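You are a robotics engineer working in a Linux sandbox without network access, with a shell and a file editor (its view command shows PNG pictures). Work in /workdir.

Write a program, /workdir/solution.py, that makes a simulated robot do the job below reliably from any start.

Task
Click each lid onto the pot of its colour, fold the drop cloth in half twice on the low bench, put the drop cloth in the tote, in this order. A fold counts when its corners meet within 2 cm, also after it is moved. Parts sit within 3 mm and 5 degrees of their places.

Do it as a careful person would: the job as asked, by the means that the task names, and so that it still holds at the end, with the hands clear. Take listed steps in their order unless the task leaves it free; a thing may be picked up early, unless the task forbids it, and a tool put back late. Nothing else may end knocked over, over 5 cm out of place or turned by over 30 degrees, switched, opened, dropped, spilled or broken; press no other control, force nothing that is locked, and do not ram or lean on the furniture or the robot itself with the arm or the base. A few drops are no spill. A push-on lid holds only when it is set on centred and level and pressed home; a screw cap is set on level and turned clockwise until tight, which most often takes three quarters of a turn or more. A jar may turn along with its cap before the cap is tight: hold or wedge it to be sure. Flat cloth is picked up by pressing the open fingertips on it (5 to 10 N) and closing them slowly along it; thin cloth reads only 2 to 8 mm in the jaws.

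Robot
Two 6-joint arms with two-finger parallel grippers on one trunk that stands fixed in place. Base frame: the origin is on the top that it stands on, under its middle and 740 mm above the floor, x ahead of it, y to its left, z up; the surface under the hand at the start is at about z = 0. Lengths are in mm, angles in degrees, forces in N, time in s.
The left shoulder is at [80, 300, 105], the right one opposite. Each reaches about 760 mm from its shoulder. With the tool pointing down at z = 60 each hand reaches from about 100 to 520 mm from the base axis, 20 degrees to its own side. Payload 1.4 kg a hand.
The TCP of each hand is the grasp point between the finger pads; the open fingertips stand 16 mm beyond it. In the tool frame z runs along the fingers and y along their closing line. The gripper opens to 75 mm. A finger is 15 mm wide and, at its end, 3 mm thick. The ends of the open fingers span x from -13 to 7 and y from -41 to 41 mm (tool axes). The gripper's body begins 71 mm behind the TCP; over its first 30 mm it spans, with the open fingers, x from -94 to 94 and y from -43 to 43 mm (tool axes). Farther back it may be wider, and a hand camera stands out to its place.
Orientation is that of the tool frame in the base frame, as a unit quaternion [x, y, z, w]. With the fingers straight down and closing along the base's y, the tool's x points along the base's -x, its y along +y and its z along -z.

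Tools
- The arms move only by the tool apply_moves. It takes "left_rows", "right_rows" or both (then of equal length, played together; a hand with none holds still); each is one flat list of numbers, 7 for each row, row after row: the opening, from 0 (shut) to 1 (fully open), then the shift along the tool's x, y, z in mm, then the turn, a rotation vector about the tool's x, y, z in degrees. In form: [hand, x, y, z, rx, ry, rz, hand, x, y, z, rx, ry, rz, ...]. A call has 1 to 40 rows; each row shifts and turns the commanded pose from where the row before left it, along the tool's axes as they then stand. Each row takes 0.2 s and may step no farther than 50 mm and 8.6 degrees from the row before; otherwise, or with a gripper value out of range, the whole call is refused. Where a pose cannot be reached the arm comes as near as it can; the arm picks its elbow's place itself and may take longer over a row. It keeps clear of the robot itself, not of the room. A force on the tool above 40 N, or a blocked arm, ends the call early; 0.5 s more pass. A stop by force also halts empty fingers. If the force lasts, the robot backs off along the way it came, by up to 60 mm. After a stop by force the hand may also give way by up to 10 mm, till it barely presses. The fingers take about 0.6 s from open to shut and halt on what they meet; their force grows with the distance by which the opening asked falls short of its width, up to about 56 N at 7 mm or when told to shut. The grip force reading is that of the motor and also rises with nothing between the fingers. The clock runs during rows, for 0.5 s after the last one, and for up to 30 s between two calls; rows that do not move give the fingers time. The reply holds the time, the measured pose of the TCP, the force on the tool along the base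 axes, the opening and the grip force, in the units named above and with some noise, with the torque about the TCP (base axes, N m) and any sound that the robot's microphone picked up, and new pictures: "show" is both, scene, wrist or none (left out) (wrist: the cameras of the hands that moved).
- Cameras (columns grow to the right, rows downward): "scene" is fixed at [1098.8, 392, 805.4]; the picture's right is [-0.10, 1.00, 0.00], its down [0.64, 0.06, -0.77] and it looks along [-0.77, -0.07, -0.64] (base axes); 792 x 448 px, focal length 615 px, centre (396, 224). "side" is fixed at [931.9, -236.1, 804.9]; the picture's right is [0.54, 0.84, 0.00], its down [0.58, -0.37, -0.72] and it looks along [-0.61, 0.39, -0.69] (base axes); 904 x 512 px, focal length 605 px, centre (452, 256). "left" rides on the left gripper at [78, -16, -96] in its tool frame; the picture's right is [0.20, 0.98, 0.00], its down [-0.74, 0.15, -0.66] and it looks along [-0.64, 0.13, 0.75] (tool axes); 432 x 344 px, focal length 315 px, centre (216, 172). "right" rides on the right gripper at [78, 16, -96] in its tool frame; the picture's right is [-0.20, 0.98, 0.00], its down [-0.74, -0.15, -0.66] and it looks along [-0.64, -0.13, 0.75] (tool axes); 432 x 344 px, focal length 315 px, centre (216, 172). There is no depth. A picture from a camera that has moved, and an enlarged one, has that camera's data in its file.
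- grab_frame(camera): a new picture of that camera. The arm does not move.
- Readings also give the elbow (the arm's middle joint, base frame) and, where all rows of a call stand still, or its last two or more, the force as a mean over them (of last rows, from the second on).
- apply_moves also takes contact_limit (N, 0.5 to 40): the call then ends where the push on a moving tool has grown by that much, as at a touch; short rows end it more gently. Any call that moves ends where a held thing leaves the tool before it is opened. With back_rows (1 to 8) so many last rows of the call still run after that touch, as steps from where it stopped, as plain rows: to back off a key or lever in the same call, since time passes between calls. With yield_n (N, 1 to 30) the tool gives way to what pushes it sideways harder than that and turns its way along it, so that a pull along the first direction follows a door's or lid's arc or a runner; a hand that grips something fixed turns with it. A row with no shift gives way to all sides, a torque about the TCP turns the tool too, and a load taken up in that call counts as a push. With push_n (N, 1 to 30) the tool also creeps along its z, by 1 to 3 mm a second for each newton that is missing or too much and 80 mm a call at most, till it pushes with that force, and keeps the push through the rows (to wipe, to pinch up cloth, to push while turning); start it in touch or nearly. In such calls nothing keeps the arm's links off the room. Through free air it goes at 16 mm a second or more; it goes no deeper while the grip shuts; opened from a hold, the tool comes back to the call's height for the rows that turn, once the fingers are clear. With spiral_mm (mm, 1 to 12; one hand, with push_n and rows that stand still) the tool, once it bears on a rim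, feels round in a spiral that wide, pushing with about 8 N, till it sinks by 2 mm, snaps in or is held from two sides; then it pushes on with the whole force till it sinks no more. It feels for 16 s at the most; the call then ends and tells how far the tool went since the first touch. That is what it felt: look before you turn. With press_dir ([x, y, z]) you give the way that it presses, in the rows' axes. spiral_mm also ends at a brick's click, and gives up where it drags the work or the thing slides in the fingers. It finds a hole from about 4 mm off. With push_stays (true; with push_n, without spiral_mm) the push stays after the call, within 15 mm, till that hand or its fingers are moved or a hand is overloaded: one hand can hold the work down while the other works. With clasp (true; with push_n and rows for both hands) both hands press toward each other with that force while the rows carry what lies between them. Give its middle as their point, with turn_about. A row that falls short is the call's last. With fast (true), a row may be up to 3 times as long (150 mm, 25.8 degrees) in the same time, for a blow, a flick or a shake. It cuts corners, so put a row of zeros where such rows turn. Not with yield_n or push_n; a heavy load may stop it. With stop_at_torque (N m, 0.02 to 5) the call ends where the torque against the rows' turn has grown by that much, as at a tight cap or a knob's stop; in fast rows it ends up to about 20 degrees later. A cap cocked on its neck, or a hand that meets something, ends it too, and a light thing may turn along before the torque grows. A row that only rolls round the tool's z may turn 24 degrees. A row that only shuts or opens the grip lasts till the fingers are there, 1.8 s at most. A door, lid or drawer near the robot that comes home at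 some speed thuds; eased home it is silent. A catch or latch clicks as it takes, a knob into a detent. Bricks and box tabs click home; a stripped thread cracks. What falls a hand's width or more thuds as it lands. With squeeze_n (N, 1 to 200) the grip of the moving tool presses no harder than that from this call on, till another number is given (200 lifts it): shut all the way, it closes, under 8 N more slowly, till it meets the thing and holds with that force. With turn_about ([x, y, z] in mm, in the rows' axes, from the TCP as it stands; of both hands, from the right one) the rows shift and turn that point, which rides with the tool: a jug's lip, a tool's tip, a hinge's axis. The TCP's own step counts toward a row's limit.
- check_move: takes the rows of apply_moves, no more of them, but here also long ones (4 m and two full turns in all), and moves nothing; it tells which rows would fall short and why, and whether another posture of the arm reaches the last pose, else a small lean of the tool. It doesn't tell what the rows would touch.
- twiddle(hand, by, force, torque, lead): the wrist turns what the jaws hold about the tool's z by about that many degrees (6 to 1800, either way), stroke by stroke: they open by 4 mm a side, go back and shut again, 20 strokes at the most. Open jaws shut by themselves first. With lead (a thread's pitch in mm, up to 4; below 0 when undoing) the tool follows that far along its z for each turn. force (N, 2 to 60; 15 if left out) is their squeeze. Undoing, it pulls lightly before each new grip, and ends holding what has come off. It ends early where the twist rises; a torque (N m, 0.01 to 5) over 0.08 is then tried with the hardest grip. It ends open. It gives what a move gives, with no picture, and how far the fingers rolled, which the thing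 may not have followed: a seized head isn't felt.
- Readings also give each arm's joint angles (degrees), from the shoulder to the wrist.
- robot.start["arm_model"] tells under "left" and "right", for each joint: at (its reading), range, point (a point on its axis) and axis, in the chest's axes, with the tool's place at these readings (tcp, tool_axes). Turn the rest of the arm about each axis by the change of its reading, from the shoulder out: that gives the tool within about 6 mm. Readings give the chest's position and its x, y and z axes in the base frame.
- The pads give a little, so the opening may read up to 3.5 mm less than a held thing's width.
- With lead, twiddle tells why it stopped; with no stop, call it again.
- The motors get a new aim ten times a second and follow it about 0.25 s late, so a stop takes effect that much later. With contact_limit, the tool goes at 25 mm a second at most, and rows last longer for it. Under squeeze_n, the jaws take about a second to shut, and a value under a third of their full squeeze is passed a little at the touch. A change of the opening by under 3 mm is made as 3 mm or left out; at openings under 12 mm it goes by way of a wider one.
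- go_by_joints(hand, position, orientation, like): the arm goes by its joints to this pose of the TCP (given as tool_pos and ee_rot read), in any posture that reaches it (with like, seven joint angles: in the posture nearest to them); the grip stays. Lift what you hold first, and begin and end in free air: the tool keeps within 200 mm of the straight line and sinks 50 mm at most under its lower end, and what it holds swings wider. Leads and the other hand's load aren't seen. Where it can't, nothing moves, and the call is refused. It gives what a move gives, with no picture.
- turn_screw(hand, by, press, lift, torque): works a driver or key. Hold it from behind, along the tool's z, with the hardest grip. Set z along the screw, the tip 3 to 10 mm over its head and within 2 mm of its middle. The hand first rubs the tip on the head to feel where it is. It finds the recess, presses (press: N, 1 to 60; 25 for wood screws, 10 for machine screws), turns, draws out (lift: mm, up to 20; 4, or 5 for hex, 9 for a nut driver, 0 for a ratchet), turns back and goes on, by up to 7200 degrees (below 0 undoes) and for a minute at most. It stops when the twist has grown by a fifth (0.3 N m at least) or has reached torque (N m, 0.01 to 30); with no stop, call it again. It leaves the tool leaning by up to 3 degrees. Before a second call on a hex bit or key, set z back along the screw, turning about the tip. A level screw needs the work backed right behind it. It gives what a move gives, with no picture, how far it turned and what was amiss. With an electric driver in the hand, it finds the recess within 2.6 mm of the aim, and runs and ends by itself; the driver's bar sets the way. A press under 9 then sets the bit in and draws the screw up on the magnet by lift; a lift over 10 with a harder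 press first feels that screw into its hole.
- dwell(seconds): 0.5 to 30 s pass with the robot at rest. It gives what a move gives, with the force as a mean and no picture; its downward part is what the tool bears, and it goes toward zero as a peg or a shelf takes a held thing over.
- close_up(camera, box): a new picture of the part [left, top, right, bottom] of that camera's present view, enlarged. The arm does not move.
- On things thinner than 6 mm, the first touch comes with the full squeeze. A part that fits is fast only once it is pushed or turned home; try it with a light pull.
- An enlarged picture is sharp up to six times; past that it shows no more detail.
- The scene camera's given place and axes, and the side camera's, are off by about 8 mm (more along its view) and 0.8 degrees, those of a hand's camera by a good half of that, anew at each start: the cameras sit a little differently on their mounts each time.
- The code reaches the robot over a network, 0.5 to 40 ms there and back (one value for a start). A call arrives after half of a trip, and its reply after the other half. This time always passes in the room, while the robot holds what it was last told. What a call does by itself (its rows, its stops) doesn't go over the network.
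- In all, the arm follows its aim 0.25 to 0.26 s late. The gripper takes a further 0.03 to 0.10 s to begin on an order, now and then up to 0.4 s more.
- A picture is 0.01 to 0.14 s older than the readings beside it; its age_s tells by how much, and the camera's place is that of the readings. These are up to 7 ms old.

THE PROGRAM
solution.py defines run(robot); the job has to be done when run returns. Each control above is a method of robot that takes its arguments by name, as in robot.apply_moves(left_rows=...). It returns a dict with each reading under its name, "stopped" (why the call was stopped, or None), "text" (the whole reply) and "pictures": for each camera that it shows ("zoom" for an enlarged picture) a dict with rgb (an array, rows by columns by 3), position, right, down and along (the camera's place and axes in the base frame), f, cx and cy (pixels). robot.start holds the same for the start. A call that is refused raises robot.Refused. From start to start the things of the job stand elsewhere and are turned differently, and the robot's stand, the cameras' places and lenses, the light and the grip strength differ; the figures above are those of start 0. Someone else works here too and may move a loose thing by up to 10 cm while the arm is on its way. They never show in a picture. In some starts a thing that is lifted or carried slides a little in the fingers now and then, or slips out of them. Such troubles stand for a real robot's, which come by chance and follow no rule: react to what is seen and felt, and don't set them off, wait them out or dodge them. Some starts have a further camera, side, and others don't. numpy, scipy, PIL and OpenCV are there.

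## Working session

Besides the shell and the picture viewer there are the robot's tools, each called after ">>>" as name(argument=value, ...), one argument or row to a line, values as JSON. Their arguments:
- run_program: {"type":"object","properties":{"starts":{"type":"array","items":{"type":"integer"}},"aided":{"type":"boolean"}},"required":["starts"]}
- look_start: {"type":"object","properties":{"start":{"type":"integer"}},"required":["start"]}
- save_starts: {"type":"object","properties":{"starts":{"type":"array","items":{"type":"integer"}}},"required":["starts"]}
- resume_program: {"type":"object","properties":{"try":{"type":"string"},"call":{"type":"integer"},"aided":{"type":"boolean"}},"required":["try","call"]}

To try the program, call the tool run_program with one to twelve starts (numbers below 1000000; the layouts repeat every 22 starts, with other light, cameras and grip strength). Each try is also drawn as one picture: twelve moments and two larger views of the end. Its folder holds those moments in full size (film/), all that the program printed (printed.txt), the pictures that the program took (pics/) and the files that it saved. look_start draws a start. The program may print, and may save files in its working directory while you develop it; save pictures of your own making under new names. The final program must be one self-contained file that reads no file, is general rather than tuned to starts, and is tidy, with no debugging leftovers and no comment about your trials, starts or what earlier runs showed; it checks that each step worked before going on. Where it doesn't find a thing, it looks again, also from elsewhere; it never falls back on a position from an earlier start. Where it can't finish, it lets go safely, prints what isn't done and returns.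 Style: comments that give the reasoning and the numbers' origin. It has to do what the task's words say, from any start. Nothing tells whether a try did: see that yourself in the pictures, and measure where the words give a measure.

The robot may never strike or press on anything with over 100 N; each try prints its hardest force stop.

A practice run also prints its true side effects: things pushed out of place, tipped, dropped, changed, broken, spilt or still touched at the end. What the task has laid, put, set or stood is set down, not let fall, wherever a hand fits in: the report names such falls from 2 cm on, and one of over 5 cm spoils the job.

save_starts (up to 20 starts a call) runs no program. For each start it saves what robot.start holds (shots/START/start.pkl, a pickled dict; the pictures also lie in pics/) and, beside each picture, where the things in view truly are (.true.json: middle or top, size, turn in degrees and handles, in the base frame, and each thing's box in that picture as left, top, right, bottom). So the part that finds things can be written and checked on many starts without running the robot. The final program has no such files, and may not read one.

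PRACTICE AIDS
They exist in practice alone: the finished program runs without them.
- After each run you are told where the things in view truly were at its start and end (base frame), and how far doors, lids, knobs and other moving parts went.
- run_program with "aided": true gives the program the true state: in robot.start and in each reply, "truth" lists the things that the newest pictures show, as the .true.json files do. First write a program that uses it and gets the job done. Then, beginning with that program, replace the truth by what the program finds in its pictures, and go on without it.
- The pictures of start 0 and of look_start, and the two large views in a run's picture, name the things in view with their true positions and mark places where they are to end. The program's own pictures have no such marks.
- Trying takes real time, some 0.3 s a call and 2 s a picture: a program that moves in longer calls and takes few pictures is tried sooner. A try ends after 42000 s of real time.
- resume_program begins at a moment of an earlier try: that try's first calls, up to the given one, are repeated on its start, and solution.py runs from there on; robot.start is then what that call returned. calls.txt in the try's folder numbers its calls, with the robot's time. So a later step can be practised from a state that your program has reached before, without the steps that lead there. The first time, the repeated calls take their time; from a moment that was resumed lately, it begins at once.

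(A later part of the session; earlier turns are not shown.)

View /workdir/view/a.png

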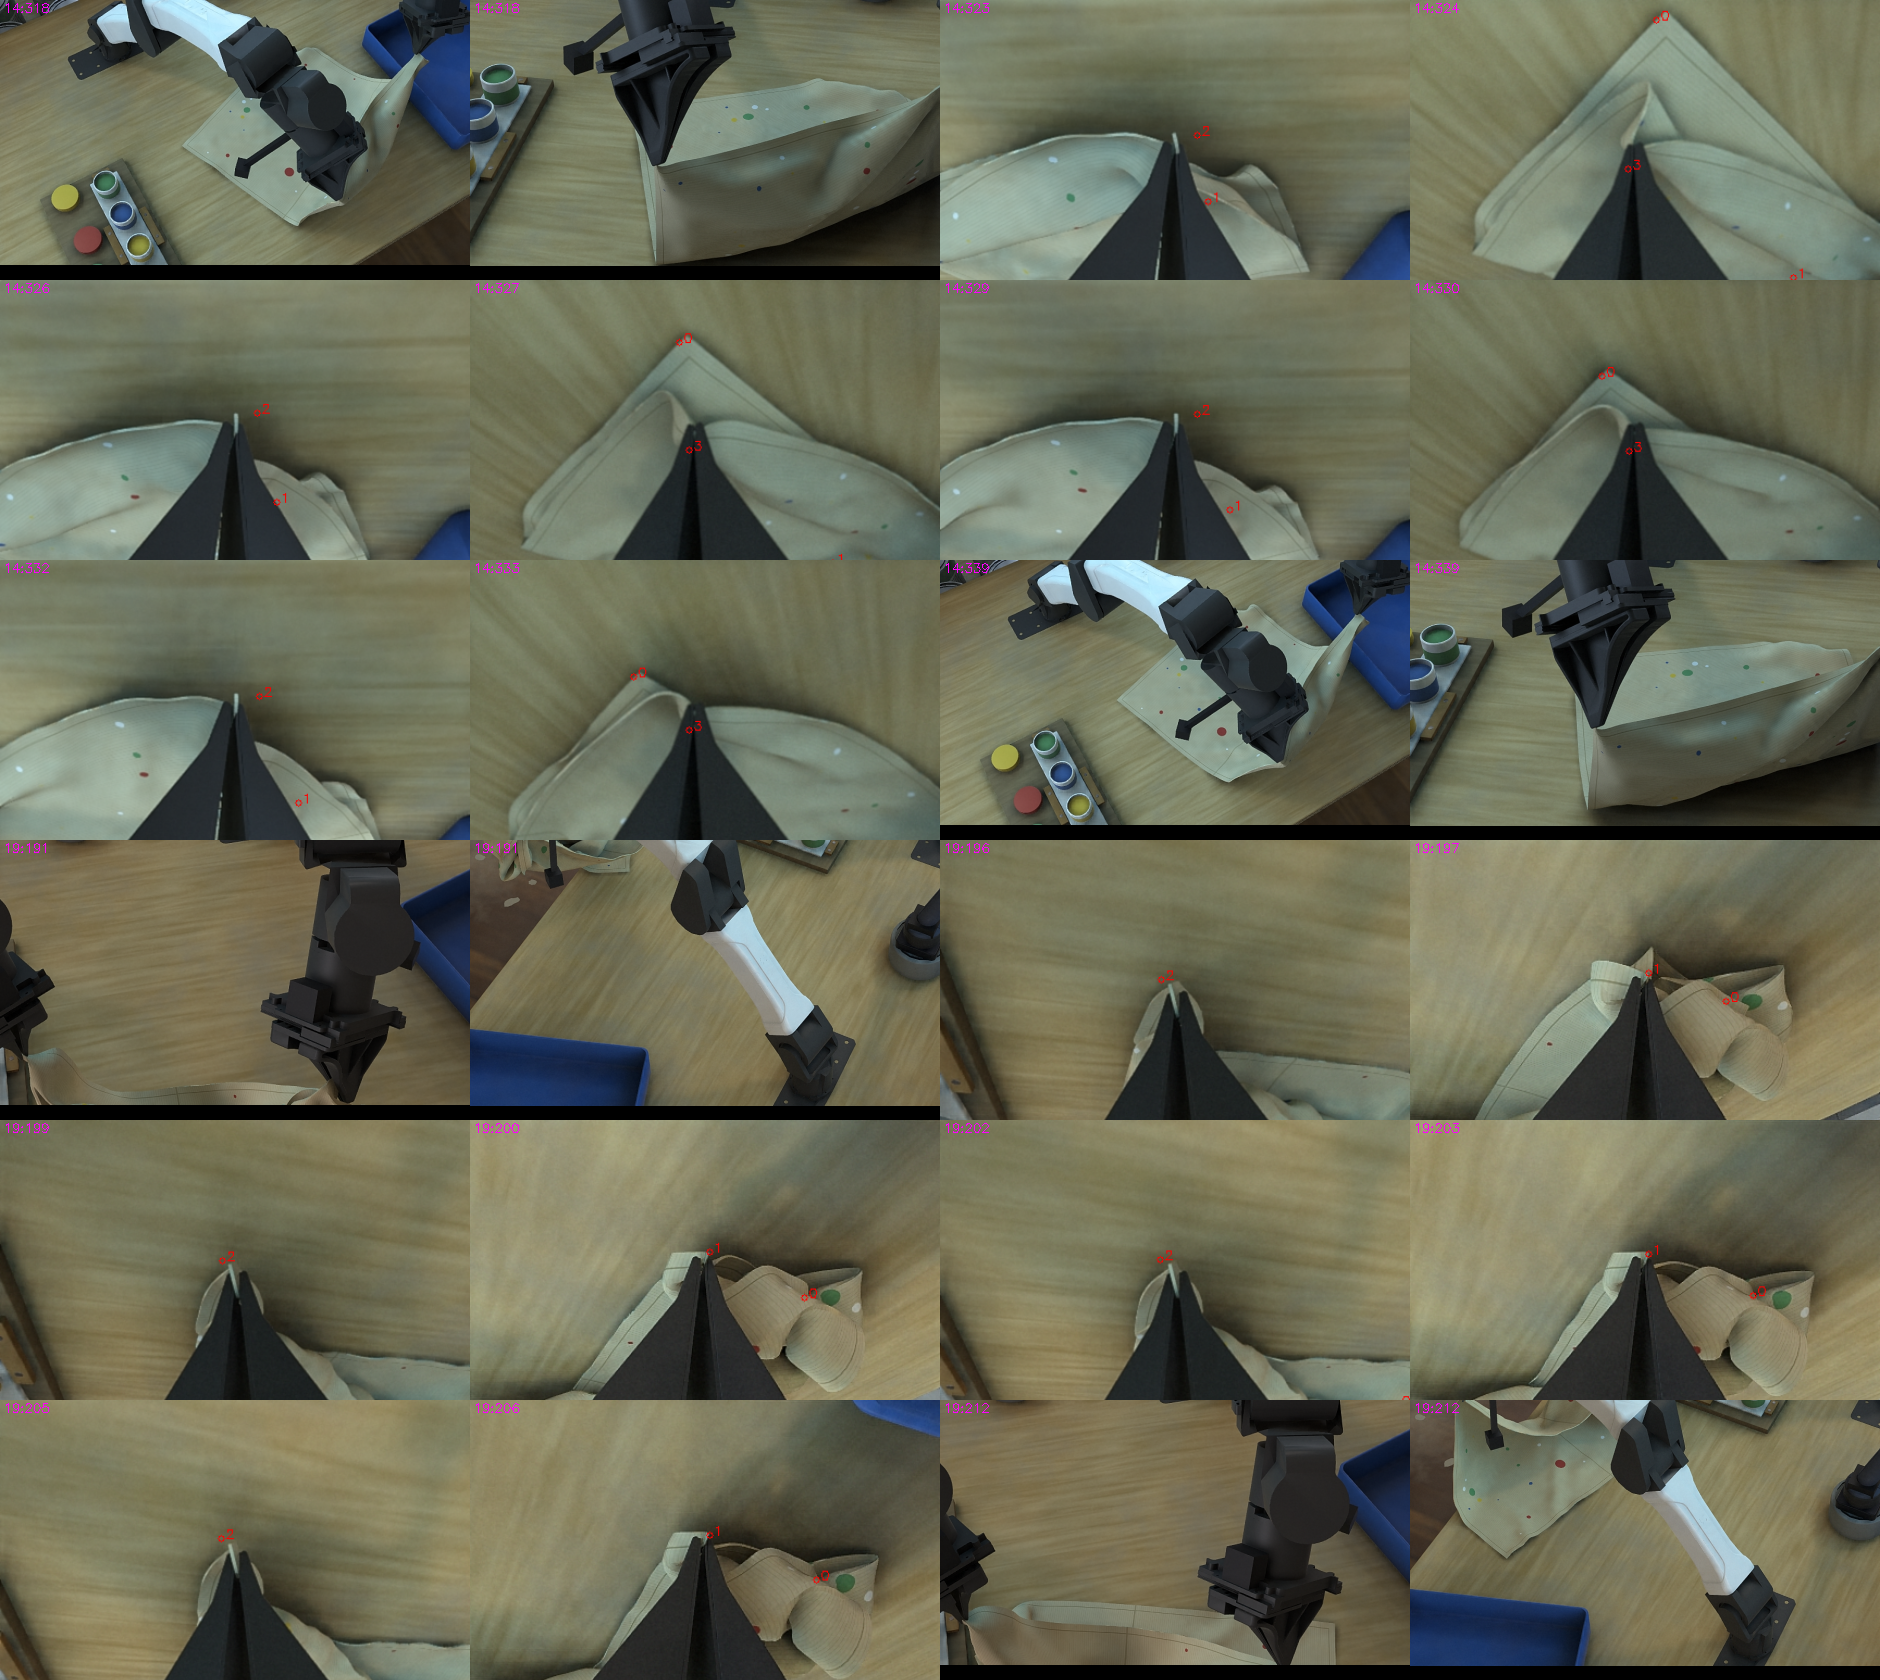

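```bash
cd /workdir && ls && wc -l src/* exp/_x.py exp/util.py dev/* 2>/dev/null | tail -40 && cat src/a_core.py src/b_motion.py
```

```text
bak
build.py
dev
exp
mk.sh
pics
runs
shots
solution.py
src
start0
sub.py
truth.py
view
      14 dev/an5.py
      17 dev/an6.py
      38 dev/an7.py
      44 dev/an8.py
      31 dev/an9.py
      21 dev/at.py
      33 dev/cam.py
      14 dev/crop.py
     506 dev/cs.pkl
      25 dev/cs.py
      10 dev/d1.py
      14 dev/d2.py
      16 dev/d3.py
      14 dev/dbg.py
      57 dev/devtools.py
      12 dev/gr.py
      17 dev/kept.py
      53 dev/kin.py
      15 dev/ks.py
      15 dev/land.py
    2657 dev/lib.py
       2 dev/nt.sh
      14 dev/pics.py
      19 dev/pinches.py
      11 dev/pk.py
      17 dev/pl.py
      17 dev/pl2.py
   15224 dev/pnp.pkl
      85 dev/pots0.py
      29 dev/replay.py
      73 dev/rob.py
       9 dev/t1.py
      10 dev/tr.py
       7 dev/v1.py
      14 dev/v2.py
      15 dev/v3.py
      23 dev/v4.py
      14 dev/v5.py
      28 dev/v6.py
   22036 total
import itertools
from contextlib import suppress
from functools import cached_property

import cv2
import numpy as np
from scipy.ndimage import binary_fill_holes, map_coordinates
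from scipy.spatial.transform import Rotation

# ----------------------------------------------------------------------------
# Geometry (mm and radians; base frame, the bench top is z = 0)
# ----------------------------------------------------------------------------

DEG = np.pi / 180
UP = np.array([0.0, 0.0, 1.0])
DOWN = np.diag([-1.0, 1.0, -1.0])  # tool axes: fingers down, closing along y


class Trouble(Exception):
    """A step has not worked; the text says why."""


def unit(v):
    v = np.asarray(v, float)
    return v / np.maximum(np.linalg.norm(v, axis=-1, keepdims=True), 1e-9)


def norm(v):
    return np.linalg.norm(v, axis=-1)


def turn(axis, angle):
    """Rotation matrices about coordinate axis 0, 1 or 2."""
    angle = np.asarray(angle, float)
    i, j = (axis + 1) % 3, (axis + 2) % 3
    m = np.zeros(angle.shape + (3, 3))
    m[..., axis, axis] = 1
    m[..., i, i] = m[..., j, j] = np.cos(angle)
    m[..., j, i] = np.sin(angle)
    m[..., i, j] = -np.sin(angle)
    return m


def from_rotvec(v):
    return Rotation.from_rotvec(v).as_matrix()


def to_rotvec(m):
    return Rotation.from_matrix(m).as_rotvec()


def heading(v):
    v = np.asarray(v, float)
    return np.arctan2(v[..., 1], v[..., 0])


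def along(angle):
    """Level unit vectors with these headings."""
    angle = np.asarray(angle, float)
    return np.stack([np.cos(angle), np.sin(angle), 0 * angle], -1)


def wrap(angle):
    return (angle + np.pi) % (2 * np.pi) - np.pi


def at_height(p, z):
    p = np.asarray(p, float)
    return np.stack([p[..., 0], p[..., 1], z + 0 * p[..., 0]], -1)


def tool_axes(yaw, lean=0.0, swing=0.0):
    """The hand turned by yaw about the vertical, its tips leant ahead about the
    closing line and swung sideways."""
    return turn(2, yaw) @ turn(1, -np.asarray(lean, float)) @ turn(0, swing) @ DOWN


def grid(*axes):
    return [a.ravel() for a in np.meshgrid(*axes, indexing="ij")]


def box_corners(centre, half):
    signs = np.array(list(itertools.product((-1, 1), repeat=3)))
    return np.asarray(centre, float) + signs * half


class Unknown:
    """Numbers for the pictures to settle: what is expected, and how far off they may be."""

    def __init__(self, give, expected=0.0):
        self.give = np.array(give, float)
        self.expected = np.zeros(len(give)) + expected
        self.value = self.expected.copy()


class View:
    """A picture with its pinhole camera; axes has the rows right, down, along."""

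    def __init__(self, picture):
        self.rgb = picture["rgb"]
        self.size = np.array(self.rgb.shape[1::-1])
        self.f = picture["f"]
        self.centre = np.array([picture["cx"], picture["cy"]]) - 0.5
        u, _, v = np.linalg.svd([picture["right"], picture["down"], picture["along"]])
        self.told = np.array(picture["position"], float), u @ v
        self.place, self.axes = self.told

    def pixel(self, points):
        q = (np.asarray(points, float) - self.place) @ self.axes.T
        return self.centre + self.f * q[..., :2] / np.maximum(q[..., 2:], 1.0)

    def ray(self, pixels):
        xy = (np.asarray(pixels, float) - self.centre) / self.f
        return unit(np.concatenate([xy, np.ones_like(xy[..., :1])], -1) @ self.axes)

    def on_level(self, pixels, z):
        d = self.ray(pixels)
        return self.place + d * ((z - self.place[2]) / np.minimum(d[..., 2], -1e-3))[..., None]

    def shows(self, points, border=2):
        u = self.pixel(points)
        return np.all((u > border) & (u < self.size - 1 - border), -1)

    def sample(self, image, points):
        """The image's values at these places in the room, 0 outside the picture."""
        u = self.pixel(points)
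        return map_coordinates(image, [u[..., 1], u[..., 0]], order=1)

    def mm_per_pixel(self, point):
        return norm(point - self.place) / self.f


# ----------------------------------------------------------------------------
# One arm: kinematics, the error of its readings, its bulk
# ----------------------------------------------------------------------------

# Link sizes from robot.start["arm_model"]. The six angles are base yaw, shoulder,
# elbow, wrist pitch, wrist swing and roll, all 0 with the upper arm upright and
# the fingers down.
SHOULDER_OUT, UPPER_ARM, FOREARM, WRIST_DROP = 20.0, 264.0, np.array([245.0, 0, 60]), 74.0
WRIST_TO_TCP = np.array([44.0, 0, 166.3])
TIP = np.array([3.0, 0, 16])  # middle of the fingers' ends, tool axes
JAW = 75.0
# Joint springs in N mm per radian, from motor torque over lag when pressing.
STIFFNESS = np.array([80.0, 80, 80, 10, 10, 10]) * 1000
BACKLASH = 0.25 * DEG  # of the base joint, behind its encoder
USUAL_POSTURE = np.array([0, 22, -10, -12, 0, 0]) * DEG


class Arm:
    def __init__(self, name, reply):
        self.name = name
        self.side = 1 if name == "left" else -1
        yaw = sorted([148 * self.side, -173 * self.side])
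        # The elbow is kept 12 degrees short of straight, where the arm is singular.
        self.low = np.array([yaw[0], -88, -64, -178, -88, -118]) * DEG
        self.high = np.array([yaw[1], 118, 85, -2, 88, 118]) * DEG
        # Found by the survey: joint offsets (6), their slopes over the angle (6), the shift (3)
        # and turn (3) of the camera on its mount, and the TCP's error in the usual posture (3).
        # That error is small however large the offsets are, so they shift the base against it.
        self.errors = Unknown(np.repeat([3 * DEG, 0.7 * DEG, 5, 0.5 * DEG, 5], [6, 6, 3, 3, 3]))
        self.lever = np.zeros((3, 6))
        self.lever = self.jacobian(USUAL_POSTURE, self.forward(USUAL_POSTURE)[0])
        self.blur = 6.0  # how far the fingers may be from where its camera expects them
        self.local = np.zeros(6)  # what the latest close look adds to the error model
        self.slack = 0.0
        self.read(reply)
        self.aim = self.reading.copy()  # what the motors are told
        self.lead = np.zeros(6)  # the part of the aim that only overcomes friction
        self.grip = min(self.opening / JAW, 1.0)
        self.wish = DOWN  # the tool's axes while it carries cloth, as far as the joints allow
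        self.hold = None  # how it holds the cloth
        self.dropped = self.base  # where it last let go of the cloth

    @property
    def drift(self):
        return self.errors.value[18:] - self.lever @ self.errors.value[:6]

    @property
    def base(self):
        return self.drift + [60, 300 * self.side, 105]

    def read(self, reply):
        place = reply[self.name + "_tool_pos"] + self.drift
        axes = Rotation.from_quat(reply[self.name + "_ee_rot"]).as_matrix()
        self.reading = self.inverse(place, axes, clip=True)
        self.opening = reply[self.name + "_opening"]
        self.squeeze = reply[self.name + "_gripper_force"]

    def chain(self, q):
        """Points on the six joints and the TCP, the joints' axes, and the tool's axes."""
        q = np.asarray(q, float)
        r1 = turn(2, q[..., 0])
        r2 = r1 @ turn(1, q[..., 1])
        r3 = r2 @ turn(1, q[..., 2])
        r4 = r3 @ turn(1, q[..., 3])
        r5 = r4 @ turn(0, q[..., 4])
        tool = r5 @ turn(2, q[..., 5]) @ DOWN
        base = self.base
        shoulder = base + SHOULDER_OUT * r1[..., 0]
        elbow = shoulder + UPPER_ARM * r2[..., 2]
        pitch = elbow + r3 @ FOREARM
        wrist = pitch - WRIST_DROP * r4[..., 2]
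        points = [base + 0 * wrist, shoulder, elbow, pitch, wrist, wrist,
                  wrist + tool @ WRIST_TO_TCP]
        axes = [r1[..., 2], r1[..., 1], r1[..., 1], r1[..., 1], r4[..., 0], r5[..., 2]]
        return np.stack(points, -2), np.stack(axes, -2), tool

    def forward(self, q):
        points, _, tool = self.chain(q)
        return points[..., 6, :], tool

    def inverse(self, place, tool, clip=False):
        """Joint angles, elbow up, for TCP poses; NaN where the arm is too short."""
        wrist = place - tool @ WRIST_TO_TCP - self.base
        yaw = heading(wrist)
        m = turn(2, -yaw) @ tool @ DOWN
        pitch = np.arctan2(m[..., 0, 2], m[..., 2, 2])
        out = norm(wrist[..., :2]) - SHOULDER_OUT + WRIST_DROP * np.sin(pitch)
        up = wrist[..., 2] + WRIST_DROP * np.cos(pitch)
        fore = norm(FOREARM)
        cos = (out ** 2 + up ** 2 - UPPER_ARM ** 2 - fore ** 2) / (2 * UPPER_ARM * fore)
        bend = np.arccos(np.clip(cos, -1, 1))
        if not clip:
            bend = np.where(np.abs(cos) > 1, np.nan, bend)
        shoulder = np.arctan2(out, up) - np.arctan2(fore * np.sin(bend),
                                                    UPPER_ARM + fore * np.cos(bend))
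        elbow = bend - np.arctan2(FOREARM[0], FOREARM[2])
        return np.stack([yaw, shoulder, elbow, pitch - shoulder - elbow,
                         np.arcsin(np.clip(-m[..., 1, 2], -1, 1)),
                         np.arctan2(m[..., 1, 0], m[..., 1, 1])], -1)

    def for_tip(self, tip, tool):
        return self.inverse(tip - tool @ TIP, tool)

    def true_angles(self, reading):
        offset, slope = self.errors.value[:12].reshape(2, 6)
        return reading + offset + slope * (reading - USUAL_POSTURE)

    def read_angles(self, q):
        offset, slope = self.errors.value[:12].reshape(2, 6)
        return (q - self.local - offset + slope * USUAL_POSTURE) / (1 + slope)

    @property
    def q(self):
        """Where the links truly are."""
        return self.true_angles(self.reading) + self.local - [self.slack, 0, 0, 0, 0, 0]

    @property
    def pose(self):
        return self.forward(self.q)

    @property
    def tip(self):
        place, tool = self.pose
        return place + tool @ TIP

    def ends(self, margin):
        """The lowest and the highest true angles that leave the joints this margin."""
        return self.true_angles(self.low + margin), self.true_angles(self.high - margin)

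    def room_in_joints(self, q):
        """The least angle to a joint's end; negative where q is out of reach."""
        reading = self.read_angles(q)
        room = np.minimum(reading - self.low, self.high - reading).min(-1)
        return np.where(np.isnan(room), -1.0, room)

    def friction(self, q):
        """How far each joint trails a slow aim. Measured by moving to and fro: the
        shoulder's share grows with the arm's reach, as its load does."""
        reach = norm((self.chain(q)[0][..., 3, :] - self.base)[..., :2])
        trail = np.zeros(np.shape(q)) + [0.2, 0, 0.8, 0.8, 0.9, 0.8]
        trail[..., 1] = np.clip(reach / 500 + 0.3, 0.5, 1.4)
        return trail * DEG

    def jacobian(self, q, point):
        points, axes, _ = self.chain(q)
        return np.cross(axes, point - points[:6]).T

    def hand_bulk(self, opening):
        """Spheres (x, y, z, radius; tool axes) that fill fingers, body and camera."""
        spheres = [(78, -16 * self.side, -100, 17), (40, -8 * self.side, -110, 10),
                   (-44, 0, -105, 34), (-44, 0, -150, 34)]
        for sign in (-1, 1):
            # A finger is a wedge: (z, its two edges in x, its thickness).
            for z, back, front, thick in ((14.5, 0, 5, 3), (6, -6, 5, 5), (-4, -13, 4, 7),
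                                          (-18, -23, 2, 11), (-35, -36, -2, 18),
                                          (-55, -62, -8, 26)):
                for x in (back, front):
                    spheres.append((x, sign * (opening + thick) / 2, z, thick / 2))
            spheres += [(x, sign * y, -80, 13) for x in (-80, -45, -10)
                        for y in (20, max(40, opening / 2 + 22))]
        return np.array(spheres, float)

    def bulk(self, q, opening=None):
        """Centres and radii of spheres that fill the arm; the links' come first."""
        points, axes, tool = self.chain(q)
        shoulder, elbow, pitch, wrist = (points[..., i, :] for i in (1, 2, 3, 4))
        links = [shoulder + (elbow - shoulder) * t for t in (0, 0.25, 0.5, 0.75, 1)]
        links += [elbow + (pitch - elbow) * t for t in (0.25, 0.5, 0.75, 1)]
        links += [wrist, wrist + 50 * axes[..., 4, :]]
        hand = self.hand_bulk(self.grip * JAW if opening is None else opening)
        placed = points[..., 6:, :] + hand[:, :3] @ np.swapaxes(tool, -1, -2)
        radii = np.r_[50, 40, 40, 42, 52, 45, 42, 42, 48, 36, 36, hand[:, 3]]
        return np.concatenate([np.stack(links, -2), placed], -2), radii


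LINK_SPHERES = 11
# The spheres of Arm.bulk in convex groups: links, the hand's body, then the two fingers.
ARM_PARTS = [np.r_[0:5], np.r_[4:9], np.r_[8:11], np.r_[9:11, 13:15, 27:33, 45:51],
             np.r_[11:13], np.r_[15:27], np.r_[33:45]]



# ----------------------------------------------------------------------------
# Moving the arms
# ----------------------------------------------------------------------------

ROW_SHIFT, ROW_TURN = 49.0, 8.4 * DEG  # just under what apply_moves allows


def joint_line(q0, q1):
    steps = int(np.abs(q1 - q0).max() / (1.5 * DEG)) + 2
    return np.linspace(q0, q1, steps)


def pose_line(pose0, pose1, steps=None):
    """Places and tool axes on the straight way between two poses."""
    (p0, r0), (p1, r1) = pose0, pose1
    rotvec = to_rotvec(r0.T @ r1)
    steps = steps or int(max(norm(p1 - p0) / 5, norm(rotvec) / (1.5 * DEG))) + 2
    t = np.linspace(0, 1, steps)[:, None]
    return p0 + (p1 - p0) * t, r0 @ from_rotvec(rotvec * t)


def box_distance(points, centre, yaw, half):
    local = np.abs((points - centre) @ turn(2, yaw)) - half
    return norm(np.maximum(local, 0)) + np.minimum(local.max(-1), 0)


def post_distance(points, centre, radius, top):
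    """Distance to an upright cylinder that stands on the bench."""
    out = norm(points[..., :2] - centre[:2]) - radius
    up = points[..., 2] - top
    return np.hypot(np.maximum(out, 0), np.maximum(up, 0)) + np.minimum(np.maximum(out, up), 0)


class Mover:
    """Plays paths of true joint angles, and knows what the arms may run into."""

    def __init__(self, robot):
        self.robot = robot
        self.reply = robot.start
        self.left, self.right = Arm("left", robot.start), Arm("right", robot.start)
        self.arms = (self.left, self.right)
        self.things = []  # each has a method distance(points)
        self.sounds = ""
        self.stop = None  # why the last move was cut short

    def other(self, arm):
        return self.right if arm is self.left else self.left

    # -- clearance ------------------------------------------------------------

    def clearance(self, arm, q, opening=None, ignore=(), touch=0.0):
        """The arm's least gap to the things, the bench and the robot's fixed parts. The
        fingertips' gap to the bench counts as wider by touch."""
        q = np.nan_to_num(q)
        centres, radii = arm.bulk(q, opening)
        gap = centres[..., 2] + touch * (radii < 6)
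        for thing in self.things:
            if thing not in ignore:
                gap = np.minimum(gap, thing.distance(centres))
        # The trunk is a post on a foot. A higher bench with bottles stands behind it. The
        # radii include the 25 mm or so by which check_move keeps off the robot's own parts.
        origin = np.zeros(3)
        gap = np.minimum(gap, post_distance(centres, origin, 85, 115))
        gap = np.minimum(gap, post_distance(centres, origin, 50, 1500))
        gap = np.minimum(gap, centres[..., 0] + 140)
        gap = np.minimum(gap, post_distance(centres, self.other(arm).base, 75, 170))
        own = post_distance(centres[..., LINK_SPHERES:, :], arm.base, 78, 170)
        upper = norm(centres[..., LINK_SPHERES:, None, :] - centres[..., None, 1:4, :])
        own = np.minimum(own, upper.min(-1) - 62)
        # The two spheres at the shoulder never leave the arm's own foot.
        return np.minimum((gap - radii)[..., 2:].min(-1), (own - radii[LINK_SPHERES:]).min(-1))

    def gap_between(self, arm, q, q_other=None):
        """The least gap between this arm at q and the other one."""
        other = self.other(arm)
        a, ra = arm.bulk(np.nan_to_num(q))
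        b, rb = other.bulk(other.q if q_other is None else np.nan_to_num(q_other))
        keep = (ra > 8) | (ra < 2)  # the fingers' middles add nothing here
        d = norm(a[..., keep, None, :] - b[..., None, keep, :]) - ra[keep, None] - rb[keep]
        return d.min((-1, -2)) - 30  # the robot refuses to bring its arms nearer

    def is_free(self, arm, q, gap=15.0, **options):
        q = np.asarray(q)
        free = np.atleast_1d(arm.room_in_joints(q) > 2.5 * DEG)
        q = np.atleast_2d(q)
        if free.any():
            free[free] = self.clearance(arm, q[free], **options) > gap
        if free.any():
            free[free] = self.gap_between(arm, q[free]) > 15
        return free

    # -- playing rows ---------------------------------------------------------

    def send(self, aims, grips=None, **options):
        """Takes each arm's aims, one a row. False if the robot stopped on the way."""
        count = len(next(iter(aims.values())))
        poses = {arm: arm.forward(np.vstack([arm.aim, aims[arm]])) for arm in aims}
        rows = {arm: [] for arm in aims}
        stride = 3 if options.get("fast") else 1
        for k in range(count):
            steps = {arm: (p[k + 1] - p[k], to_rotvec(r[k].T @ r[k + 1]))
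                     for arm, (p, r) in poses.items()}
            parts = int(max(max(norm(shift) / ROW_SHIFT, norm(rotvec) / ROW_TURN)
                            for shift, rotvec in steps.values()) / stride) + 1
            for arm, (shift, rotvec) in steps.items():
                if grips and arm in grips:
                    arm.grip = float(np.clip(grips[arm][k], 0, 1))
                for i in range(parts):
                    axes = poses[arm][1][k] @ from_rotvec(rotvec * i / parts)
                    rows[arm].append([arm.grip, *(shift @ axes / parts), *(rotvec / parts / DEG)])
        for first in range(0, len(next(iter(rows.values()))), 40):
            try:
                self.take(self.robot.apply_moves(**options, **{
                    arm.name + "_rows": np.round(rows[arm][first:first + 40], 4).ravel().tolist()
                    for arm in rows}))
                short = "out of reach" in self.reply["text"]
                self.stop = self.reply["stopped"] or ("out of reach" if short else None)
            except self.robot.Refused as refusal:
                self.stop = str(refusal)
                note('refused', refusal)
            if self.stop:
                for arm in aims:
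                    self.reset_aim(arm)
                return False
        for arm in aims:
            arm.aim = np.array(aims[arm][-1])
        return True

    def reset_aim(self, arm):
        """After a stop the robot's own aim is unknown. Going to where the hand is sets it."""
        try:
            self.take(self.robot.go_by_joints(
                hand=arm.name, position=self.reply[arm.name + "_tool_pos"],
                orientation=self.reply[arm.name + "_ee_rot"]))
        except self.robot.Refused:
            pass
        arm.aim, arm.lead = arm.reading.copy(), np.zeros(6)

    def take(self, reply):
        self.reply = reply
        self.sounds += " ".join(line for line in reply["text"].split("\n") if "heard" in line)
        for arm in self.arms:
            arm.read(reply)

    def follow(self, paths, speed=180.0, rest=0):
        """Plays paths of true joint angles (of equal length) together, at this speed of
        the TCP in mm/s, easing in and out. Each joint's aim leads by its friction."""
        cost = 0
        for arm, path in paths.items():
            if arm.room_in_joints(path).min() < min(arm.room_in_joints(arm.q), 0) - 0.5 * DEG:
                raise Trouble(f"the {arm.name} arm cannot reach")
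            place, tool = arm.forward(path)
            angle = norm(to_rotvec(np.swapaxes(tool[:-1], 1, 2) @ tool[1:]))
            angle = np.maximum(angle, np.abs(np.diff(path, axis=0)).max(1) / 1.5)
            cost = np.maximum(cost, np.maximum(norm(np.diff(place, axis=0)) / (0.2 * speed),
                                               angle / (DEG * np.clip(speed / 25, 3, 7.5))))
        cost = np.r_[0, np.cumsum(cost + 1e-9)]
        count = int(cost[-1] + 2.5)
        pace = np.minimum(1, np.minimum(np.arange(1, count + 1) / 2, np.arange(count, 0, -1) / 3))
        marks = np.cumsum(pace) / pace.sum() * cost[-1]
        aims = {}
        for arm, path in paths.items():
            wanted = arm.read_angles(np.stack([np.interp(marks, cost, j) for j in path.T], 1))
            trail = arm.friction(wanted)
            trail[:, 0] += BACKLASH
            now = arm.reading - [arm.slack, 0, 0, 0, 0, 0]
            # What friction does not explain of the present lag is sag; it holds nearby.
            sag = np.clip(arm.aim - arm.reading - arm.lead, -1.5 * DEG, 1.5 * DEG)
            leads = []
            for step, most in zip(np.diff(np.vstack([now, wanted]), axis=0), trail):
                # The lead builds up over the first half degree of a joint's travel.
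                arm.lead = np.clip(arm.lead + 4 * step, -most, most)
                arm.slack = np.clip(arm.slack + 4 * step[0], -BACKLASH, BACKLASH)
                leads.append(arm.lead)
            fade = np.exp(-norm(wanted - now) / (40 * DEG))[:, None]
            aims[arm] = np.clip(wanted + leads + sag * fade, arm.low, arm.high)
            aims[arm] = np.vstack([aims[arm]] + [aims[arm][-1]] * rest)
        return self.send(aims)

    def wait(self, arm, rows=2):
        return self.send({arm: [arm.aim] * rows})

    def set_jaws(self, openings, rows=1):
        """Brings the jaws of these arms to these widths in so many rows."""
        grips = {arm: np.linspace(arm.grip, width / JAW, rows + 1)[1:]
                 for arm, width in openings.items()}
        return self.send({arm: [arm.aim] * rows for arm in openings}, grips)

    def straight(self, arm, place, tool=None, speed=120.0, rest=0):
        pose = arm.pose
        line = pose_line(pose, (place, pose[1] if tool is None else tool))
        return self.follow({arm: arm.inverse(*line)}, speed, rest)

    def nudge(self, arm, shift):
        """A small, exact shift of the fingertips by the three big joints. A joint that turns
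        back must first wind its spring through the friction; that is done in parts, so that
        it does not overshoot."""
        step = np.linalg.solve(arm.jacobian(arm.q, arm.tip)[:, :3], shift)
        step[np.abs(step) < 0.04 * DEG] = 0
        way, most = np.sign(step), arm.friction(arm.q)[:3] + [BACKLASH, 0, 0]
        wound = way * arm.lead[:3] / most
        lead = np.where(way == 0, arm.lead[:3], way * most * np.clip(wound + 0.25, 0.25, 1))
        start, before = arm.aim, arm.reading
        aim = start + np.r_[0.9 * step + lead - arm.lead[:3], 0, 0, 0]
        played = self.send({arm: [start + (aim - start) * t for t in (0.5, 0.85, 1, 1)]})
        moved = (arm.reading - before)[:3]
        slack = np.clip(arm.slack + moved[0], -BACKLASH, BACKLASH)
        moved[0] -= slack - arm.slack
        arm.slack = slack
        arm.lead[:3] = np.where(way * moved > 0.05 * DEG, way * most,
                                np.clip(lead + 0.9 * step, -most, most))
        return played

    def settle(self, arm, tip, tolerance=1.5, tries=4):
        for _ in range(tries):
            error = tip - arm.tip
            pushing = norm(self.reply[arm.name + "_force"]) > 12
            if norm(error) < tolerance or pushing or not self.nudge(arm, error):
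                break

    def bear(self, arm, force, rest_aim, rows=3):
        """Winds the joints' springs so that the fingertips push with just this force. A
        plain shift of the soft arm into the work would also drag it sideways."""
        aim = rest_aim + arm.jacobian(arm.q, arm.tip).T @ force / STIFFNESS
        return self.send({arm: np.linspace(arm.aim, aim, rows + 1)[1:]})

    # -- free travel ----------------------------------------------------------

    def route(self, arm, goal):
        """A clear path to the goal: the straight one in the joints, or over postures
        with the hand raised and drawn in."""
        start = arm.q

        def wide_enough(gaps, way):
            """25 mm, or near an end of the way as much as is there."""
            ends = np.minimum(gaps[0] + 0.1 * way, max(gaps[-1], 4) + 0.1 * (way[-1] - way))
            return np.all(gaps > np.minimum(25, ends - 4))

        def raised(q, shoulder, elbow):
            pitch = min(-8 * DEG, q[1:4].sum() - (shoulder + elbow) * DEG)
            return np.r_[q[0], shoulder * DEG, elbow * DEG, pitch, 0.5 * q[4], q[5]]

        def lifted(q, by):
            return q - np.array([0, by, by, -by / 2, 0, 0]) * DEG

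        options = [[]]
        for by in (6, 12, 20):
            options += [[lifted((start + goal) / 2, by)], [lifted(start, by), lifted(goal, by)]]
        for posture in ((0, -15), (-20, 0), (-35, 15)):
            high = [raised(start, *posture), raised(goal, *posture)]
            options += [high, [lifted(start, 8), *high, lifted(goal, 8)]]
        for vias in options:
            stops = [start, *(np.clip(via, *arm.ends(6 * DEG)) for via in vias), goal]
            path = np.vstack([joint_line(a, b) for a, b in zip(stops, stops[1:])])
            way = np.r_[0, np.cumsum(norm(np.diff(arm.forward(path)[0], axis=0)))]
            if (wide_enough(self.clearance(arm, path), way)
                    and wide_enough(self.gap_between(arm, path), way)):
                return path
        return None

    def travel(self, arm, goal, speed=240.0, rest=0):
        for _ in range(2):
            path = self.route(arm, goal)
            if path is None:
                raise Trouble(f"no clear way for the {arm.name} arm")
            if self.follow({arm: path}, speed, rest):
                return
        raise Trouble(f"the {arm.name} arm was stopped: {self.stop}")
```

```bash
cd /workdir && cat src/f_hands.py
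```

```text
# ----------------------------------------------------------------------------
# Handling cloth: where the fingertips go matters, the hand's attitude less
# ----------------------------------------------------------------------------

def posture(arm, tip, wish, seed, rounds=4):
    """Joint angles near the seed that bring the fingertips there, with the tool's axes as
    near to the wish as the joints' ranges let them be."""
    q = seed.copy()
    low, high = arm.ends(9 * DEG)
    high[2] = 45 * DEG  # bent further, the elbow brings the hand too near the arm's foot
    for _ in range(rounds):
        points, axes, tool = arm.chain(q)
        at = points[6] + tool @ TIP
        excess = np.clip(q, low, high) - q
        # Weights in mm per radian: attitude, joint ends, size of the step.
        slopes = np.vstack([np.cross(axes, at - points[:6]).T, 8 * axes.T,
                            np.diag(40.0 * (excess != 0)), 6 * np.eye(6)])
        misfit = np.r_[tip - at, 8 * to_rotvec(wish @ tool.T), 40 * excess, np.zeros(6)]
        step = np.linalg.lstsq(slopes, misfit, rcond=None)[0]
        q += step / max(1, np.abs(step).max() / (4 * DEG))
    return q


def through(stops, count):
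    """So many points on each leg of the way through these stops."""
    return np.vstack([np.linspace(a, b, count + 1)[1:] for a, b in zip(stops, stops[1:])])


def yaw_of(tool):
    """The yaw of tool_axes."""
    return heading(tool[..., 1]) - np.pi / 2


def shortfall(value, wanted, least):
    """A cost that grows as a value falls below what is wanted; endless below the least."""
    return np.where(value < least, np.inf, np.maximum(wanted - value, 0))


class Layer:
    """Cloth that lies anywhere on the bench up to this height."""

    def __init__(self, height):
        self.height = height

    def distance(self, points):
        return points[..., 2] - self.height


class Drape:
    """Cloth that hangs from a hand."""

    def __init__(self, tip):
        self.tip = tip

    def distance(self, points):
        return post_distance(points, self.tip, 45, self.tip[2] - 20)


class Hands(LidFitter):
    # -- planning -------------------------------------------------------------

    def room(self, points):
        """How far these places lie from all that stands on the bench, and from its front edge."""
        points = at_height(points, 0)
        # The board is 310 by 170 mm, and the bench goes on for 80 mm beyond its end.
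        middle, yaw = self.board_pose
        gaps = [box_distance(points, middle, yaw, [155, 85, 999]),
                middle[0] + 230 - points[..., 0], points[..., 0] + 60, norm(points) - 60]
        gaps += [box_distance(points, at_height(arm.base, 0), 0, [45, 105, 999])
                 for arm in self.arms]
        gaps += [norm(points - at_height(lid.place, 0)) - Lid.RADIUS for lid in self.lids.values()]
        if self.tote:
            gaps.append(box_distance(points, self.tote.place, heading(self.tote.axes[:, 0]),
                                     np.r_[Tote.HALF, 999]))
        return np.min(gaps, 0)

    def strain_aloft(self, arm, tips):
        """The cost of holding the fingertips at these places (N, 3) in the air."""
        leans = np.arange(0, 121, 12)
        tools = tool_axes(heading(tips - arm.base)[:, None] + 0 * leans, leans * DEG)
        q = arm.for_tip(tips[:, None], tools)
        cost = shortfall(arm.room_in_joints(q) / DEG, 20, 8) / 2 + leans / 60
        q = q[np.arange(len(q)), cost.argmin(1)]
        return (cost.min(1) + shortfall(self.clearance(arm, q, 0), 45, 15) / 10
                + shortfall(norm((tips - arm.base)[:, :2]), 270, 205) / 20)

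    def strain_at_bench(self, arm, places, yaws, spread=30, both_ways=False, least_lean=-20,
                        opening=50, alone=False):
        """For each place the cost and the tool axes of the easiest way to touch it, facing
        within so many degrees of its yaw (or, both ways, of the opposite one)."""
        places, yaws = np.atleast_2d(places), np.atleast_1d(yaws)
        single = len(places) == 1
        off, back, lean = grid(np.arange(-spread, spread + 1, 5 if single else 15),
                               np.arange(1 + both_ways),
                               np.arange(least_lean, 41, 5 if single else 10))
        tools = tool_axes(yaws[:, None] + (off + 180 * back) * DEG, lean * DEG + 0 * yaws[:, None])
        q = np.array([arm.for_tip(places[:, None] + up * UP, tools) for up in (0, 45)])
        cost = shortfall(arm.room_in_joints(q).min(0) / DEG, 14, 4)
        cost += np.abs(lean - 8) / 8 + np.abs(off) / 5 + 4 * back
        rows, best = np.arange(len(places))[:, None], np.argsort(cost)[:, :150 if single else 5]
        q, cost = q[:, rows, best], cost[rows, best]
        cost += shortfall(self.clearance(arm, q[0], opening, touch=30), 25, 4) / 3
        if single and not alone:
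            cost += shortfall(self.gap_between(arm, q).min(0), 35, 8) / 3
        return cost.min(1), tools[rows[:, 0], best[rows[:, 0], cost.argmin(1)]]

    def plan_touch(self, arm, place, yaw, **options):
        cost, tools = self.strain_at_bench(arm, place, yaw, **options)
        if np.isinf(cost[0]):
            raise Trouble(f"the cloth lies out of the {arm.name} hand's reach")
        return tools[0]

    # -- moving ---------------------------------------------------------------

    def tip_path(self, arm, tips, wish=None):
        """A joint path along these fingertip places. The attitude goes over to a new wish,
        and as the hand rises to fingers that point outward, which reach highest."""
        # The wrist cannot hold the hand up right in front of its own foot.
        out = (tips - arm.base) * [1, 1, 0]
        tips = tips + unit(out) * np.maximum(np.minimum(215, 120 + tips[:, 2] / 2) - norm(out), 0)[:, None]
        old, arm.wish = arm.wish, arm.wish if wish is None else wish
        lows = pose_line((UP, old), (UP, arm.wish), len(tips) + 1)[1][1:]
        highs = tool_axes(heading(tips - arm.base), 70 * DEG + 0 * tips[:, 2])
        highs = highs @ turn(2, -arm.hold.roll if arm.hold else 0.0)
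        share = np.clip((tips[:, 2:] - 130) / 380, 0, 1)
        path = [arm.q]
        for tip, axes in zip(tips, lows @ from_rotvec(to_rotvec(lows.swapaxes(1, 2) @ highs) * share)):
            path.append(posture(arm, tip, axes, path[-1]))
        place, tool = arm.forward(np.array(path[1:]))
        if norm(place + tool @ TIP - tips).max() > 15:
            raise Trouble(f"the {arm.name} arm cannot reach")

    def carry(self, ways, wishes=None, speed=150.0, rest=0):
        """Moves these arms' fingertips together through their stops."""
        paths = {arm: self.tip_path(arm, through([arm.tip, *stops], max(4, 48 // len(stops))),
                                    (wishes or {}).get(arm)) for arm, stops in ways.items()}
        arm = next(iter(paths))
        note('carry', {a.name: ways[a][-1] for a in ways}, 'gap', self.gap_between(arm, paths[arm], paths.get(self.other(arm))).min(), 'clear', [int(self.clearance(a, paths[a], touch=60).min()) for a in paths])
        if not self.follow(paths, speed, rest):
            raise Trouble(f"the cloth was not carried through: {self.stop}")

    def among(self, cloth, move):
        """Makes a free move that also keeps off the cloth."""
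        things, self.things = self.things, self.things + cloth
        try:
            return move()
        finally:
            self.things = things

    def look_at(self, arm, target, yaw, cloth, distance=270):
        """A picture of a place from about that far, as steep as can be, facing about this way;
        None if the camera cannot get there."""
        off, lean, far = grid(np.arange(-90, 91, 15), np.arange(-25, 46, 10),
                              np.arange(220, 461, 40))
        tools, mount = tool_axes(yaw + off * DEG, lean * DEG), self.mounts[arm]
        sight = tools @ (mount.ray(mount.size * [0.5, 0.28]) @ mount.tool)
        q = arm.inverse(target - far[:, None] * sight - tools @ mount.mount[0], tools)
        cost = np.abs(off) / 12 + np.abs(far - distance) / 30 + 12 * (1 + sight[:, 2])
        cost += shortfall(arm.room_in_joints(q) / DEG, 12, 4)

        def go():
            free = np.flatnonzero(self.is_free(arm, q, 20))
            for k in free[np.argsort(cost[free])][:8]:
                path = self.route(arm, q[k])
                if path is not None and self.follow({arm: path}, 260):
                    return self.hand_shot(arm)
            return None

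        return self.among(cloth, go)

    def squeeze_on(self, arm, place, tool, force=7.0):
        """From just above: presses the open fingertips on the cloth and shuts them slowly."""
        self.straight(arm, place + 7 * UP - tool @ TIP, tool, speed=50, rest=1)
        self.settle(arm, place + 6 * UP, 3, 3)
        self.dip(arm, arm.tip[2] - place[2])
        rest = arm.aim
        self.bear(arm, -force * UP, rest)
        note('pressed', arm.tip - place, self.reply[arm.name + '_force'], 'level', np.arcsin(arm.pose[1][2, 1]) / DEG)
        # Under squeeze_n the jaws shut slowly, and then keep squeezing as the cloth gives.
        # Rows that stand quite still would each wait for the fingers.
        stir = np.outer(np.arange(8) % 2, np.eye(6)[5]) * 0.3 * DEG
        if not self.send({arm: arm.aim + stir}, {arm: np.zeros(8)}, squeeze_n=50):
            self.bear(arm, -force * UP, rest)
            self.send({arm: [arm.aim] * 2}, squeeze_n=50)
        self.bear(arm, 0 * UP, rest, 2)
        arm.wish = tool
        note('shut', arm.tip - place, arm.opening, arm.squeeze)
```

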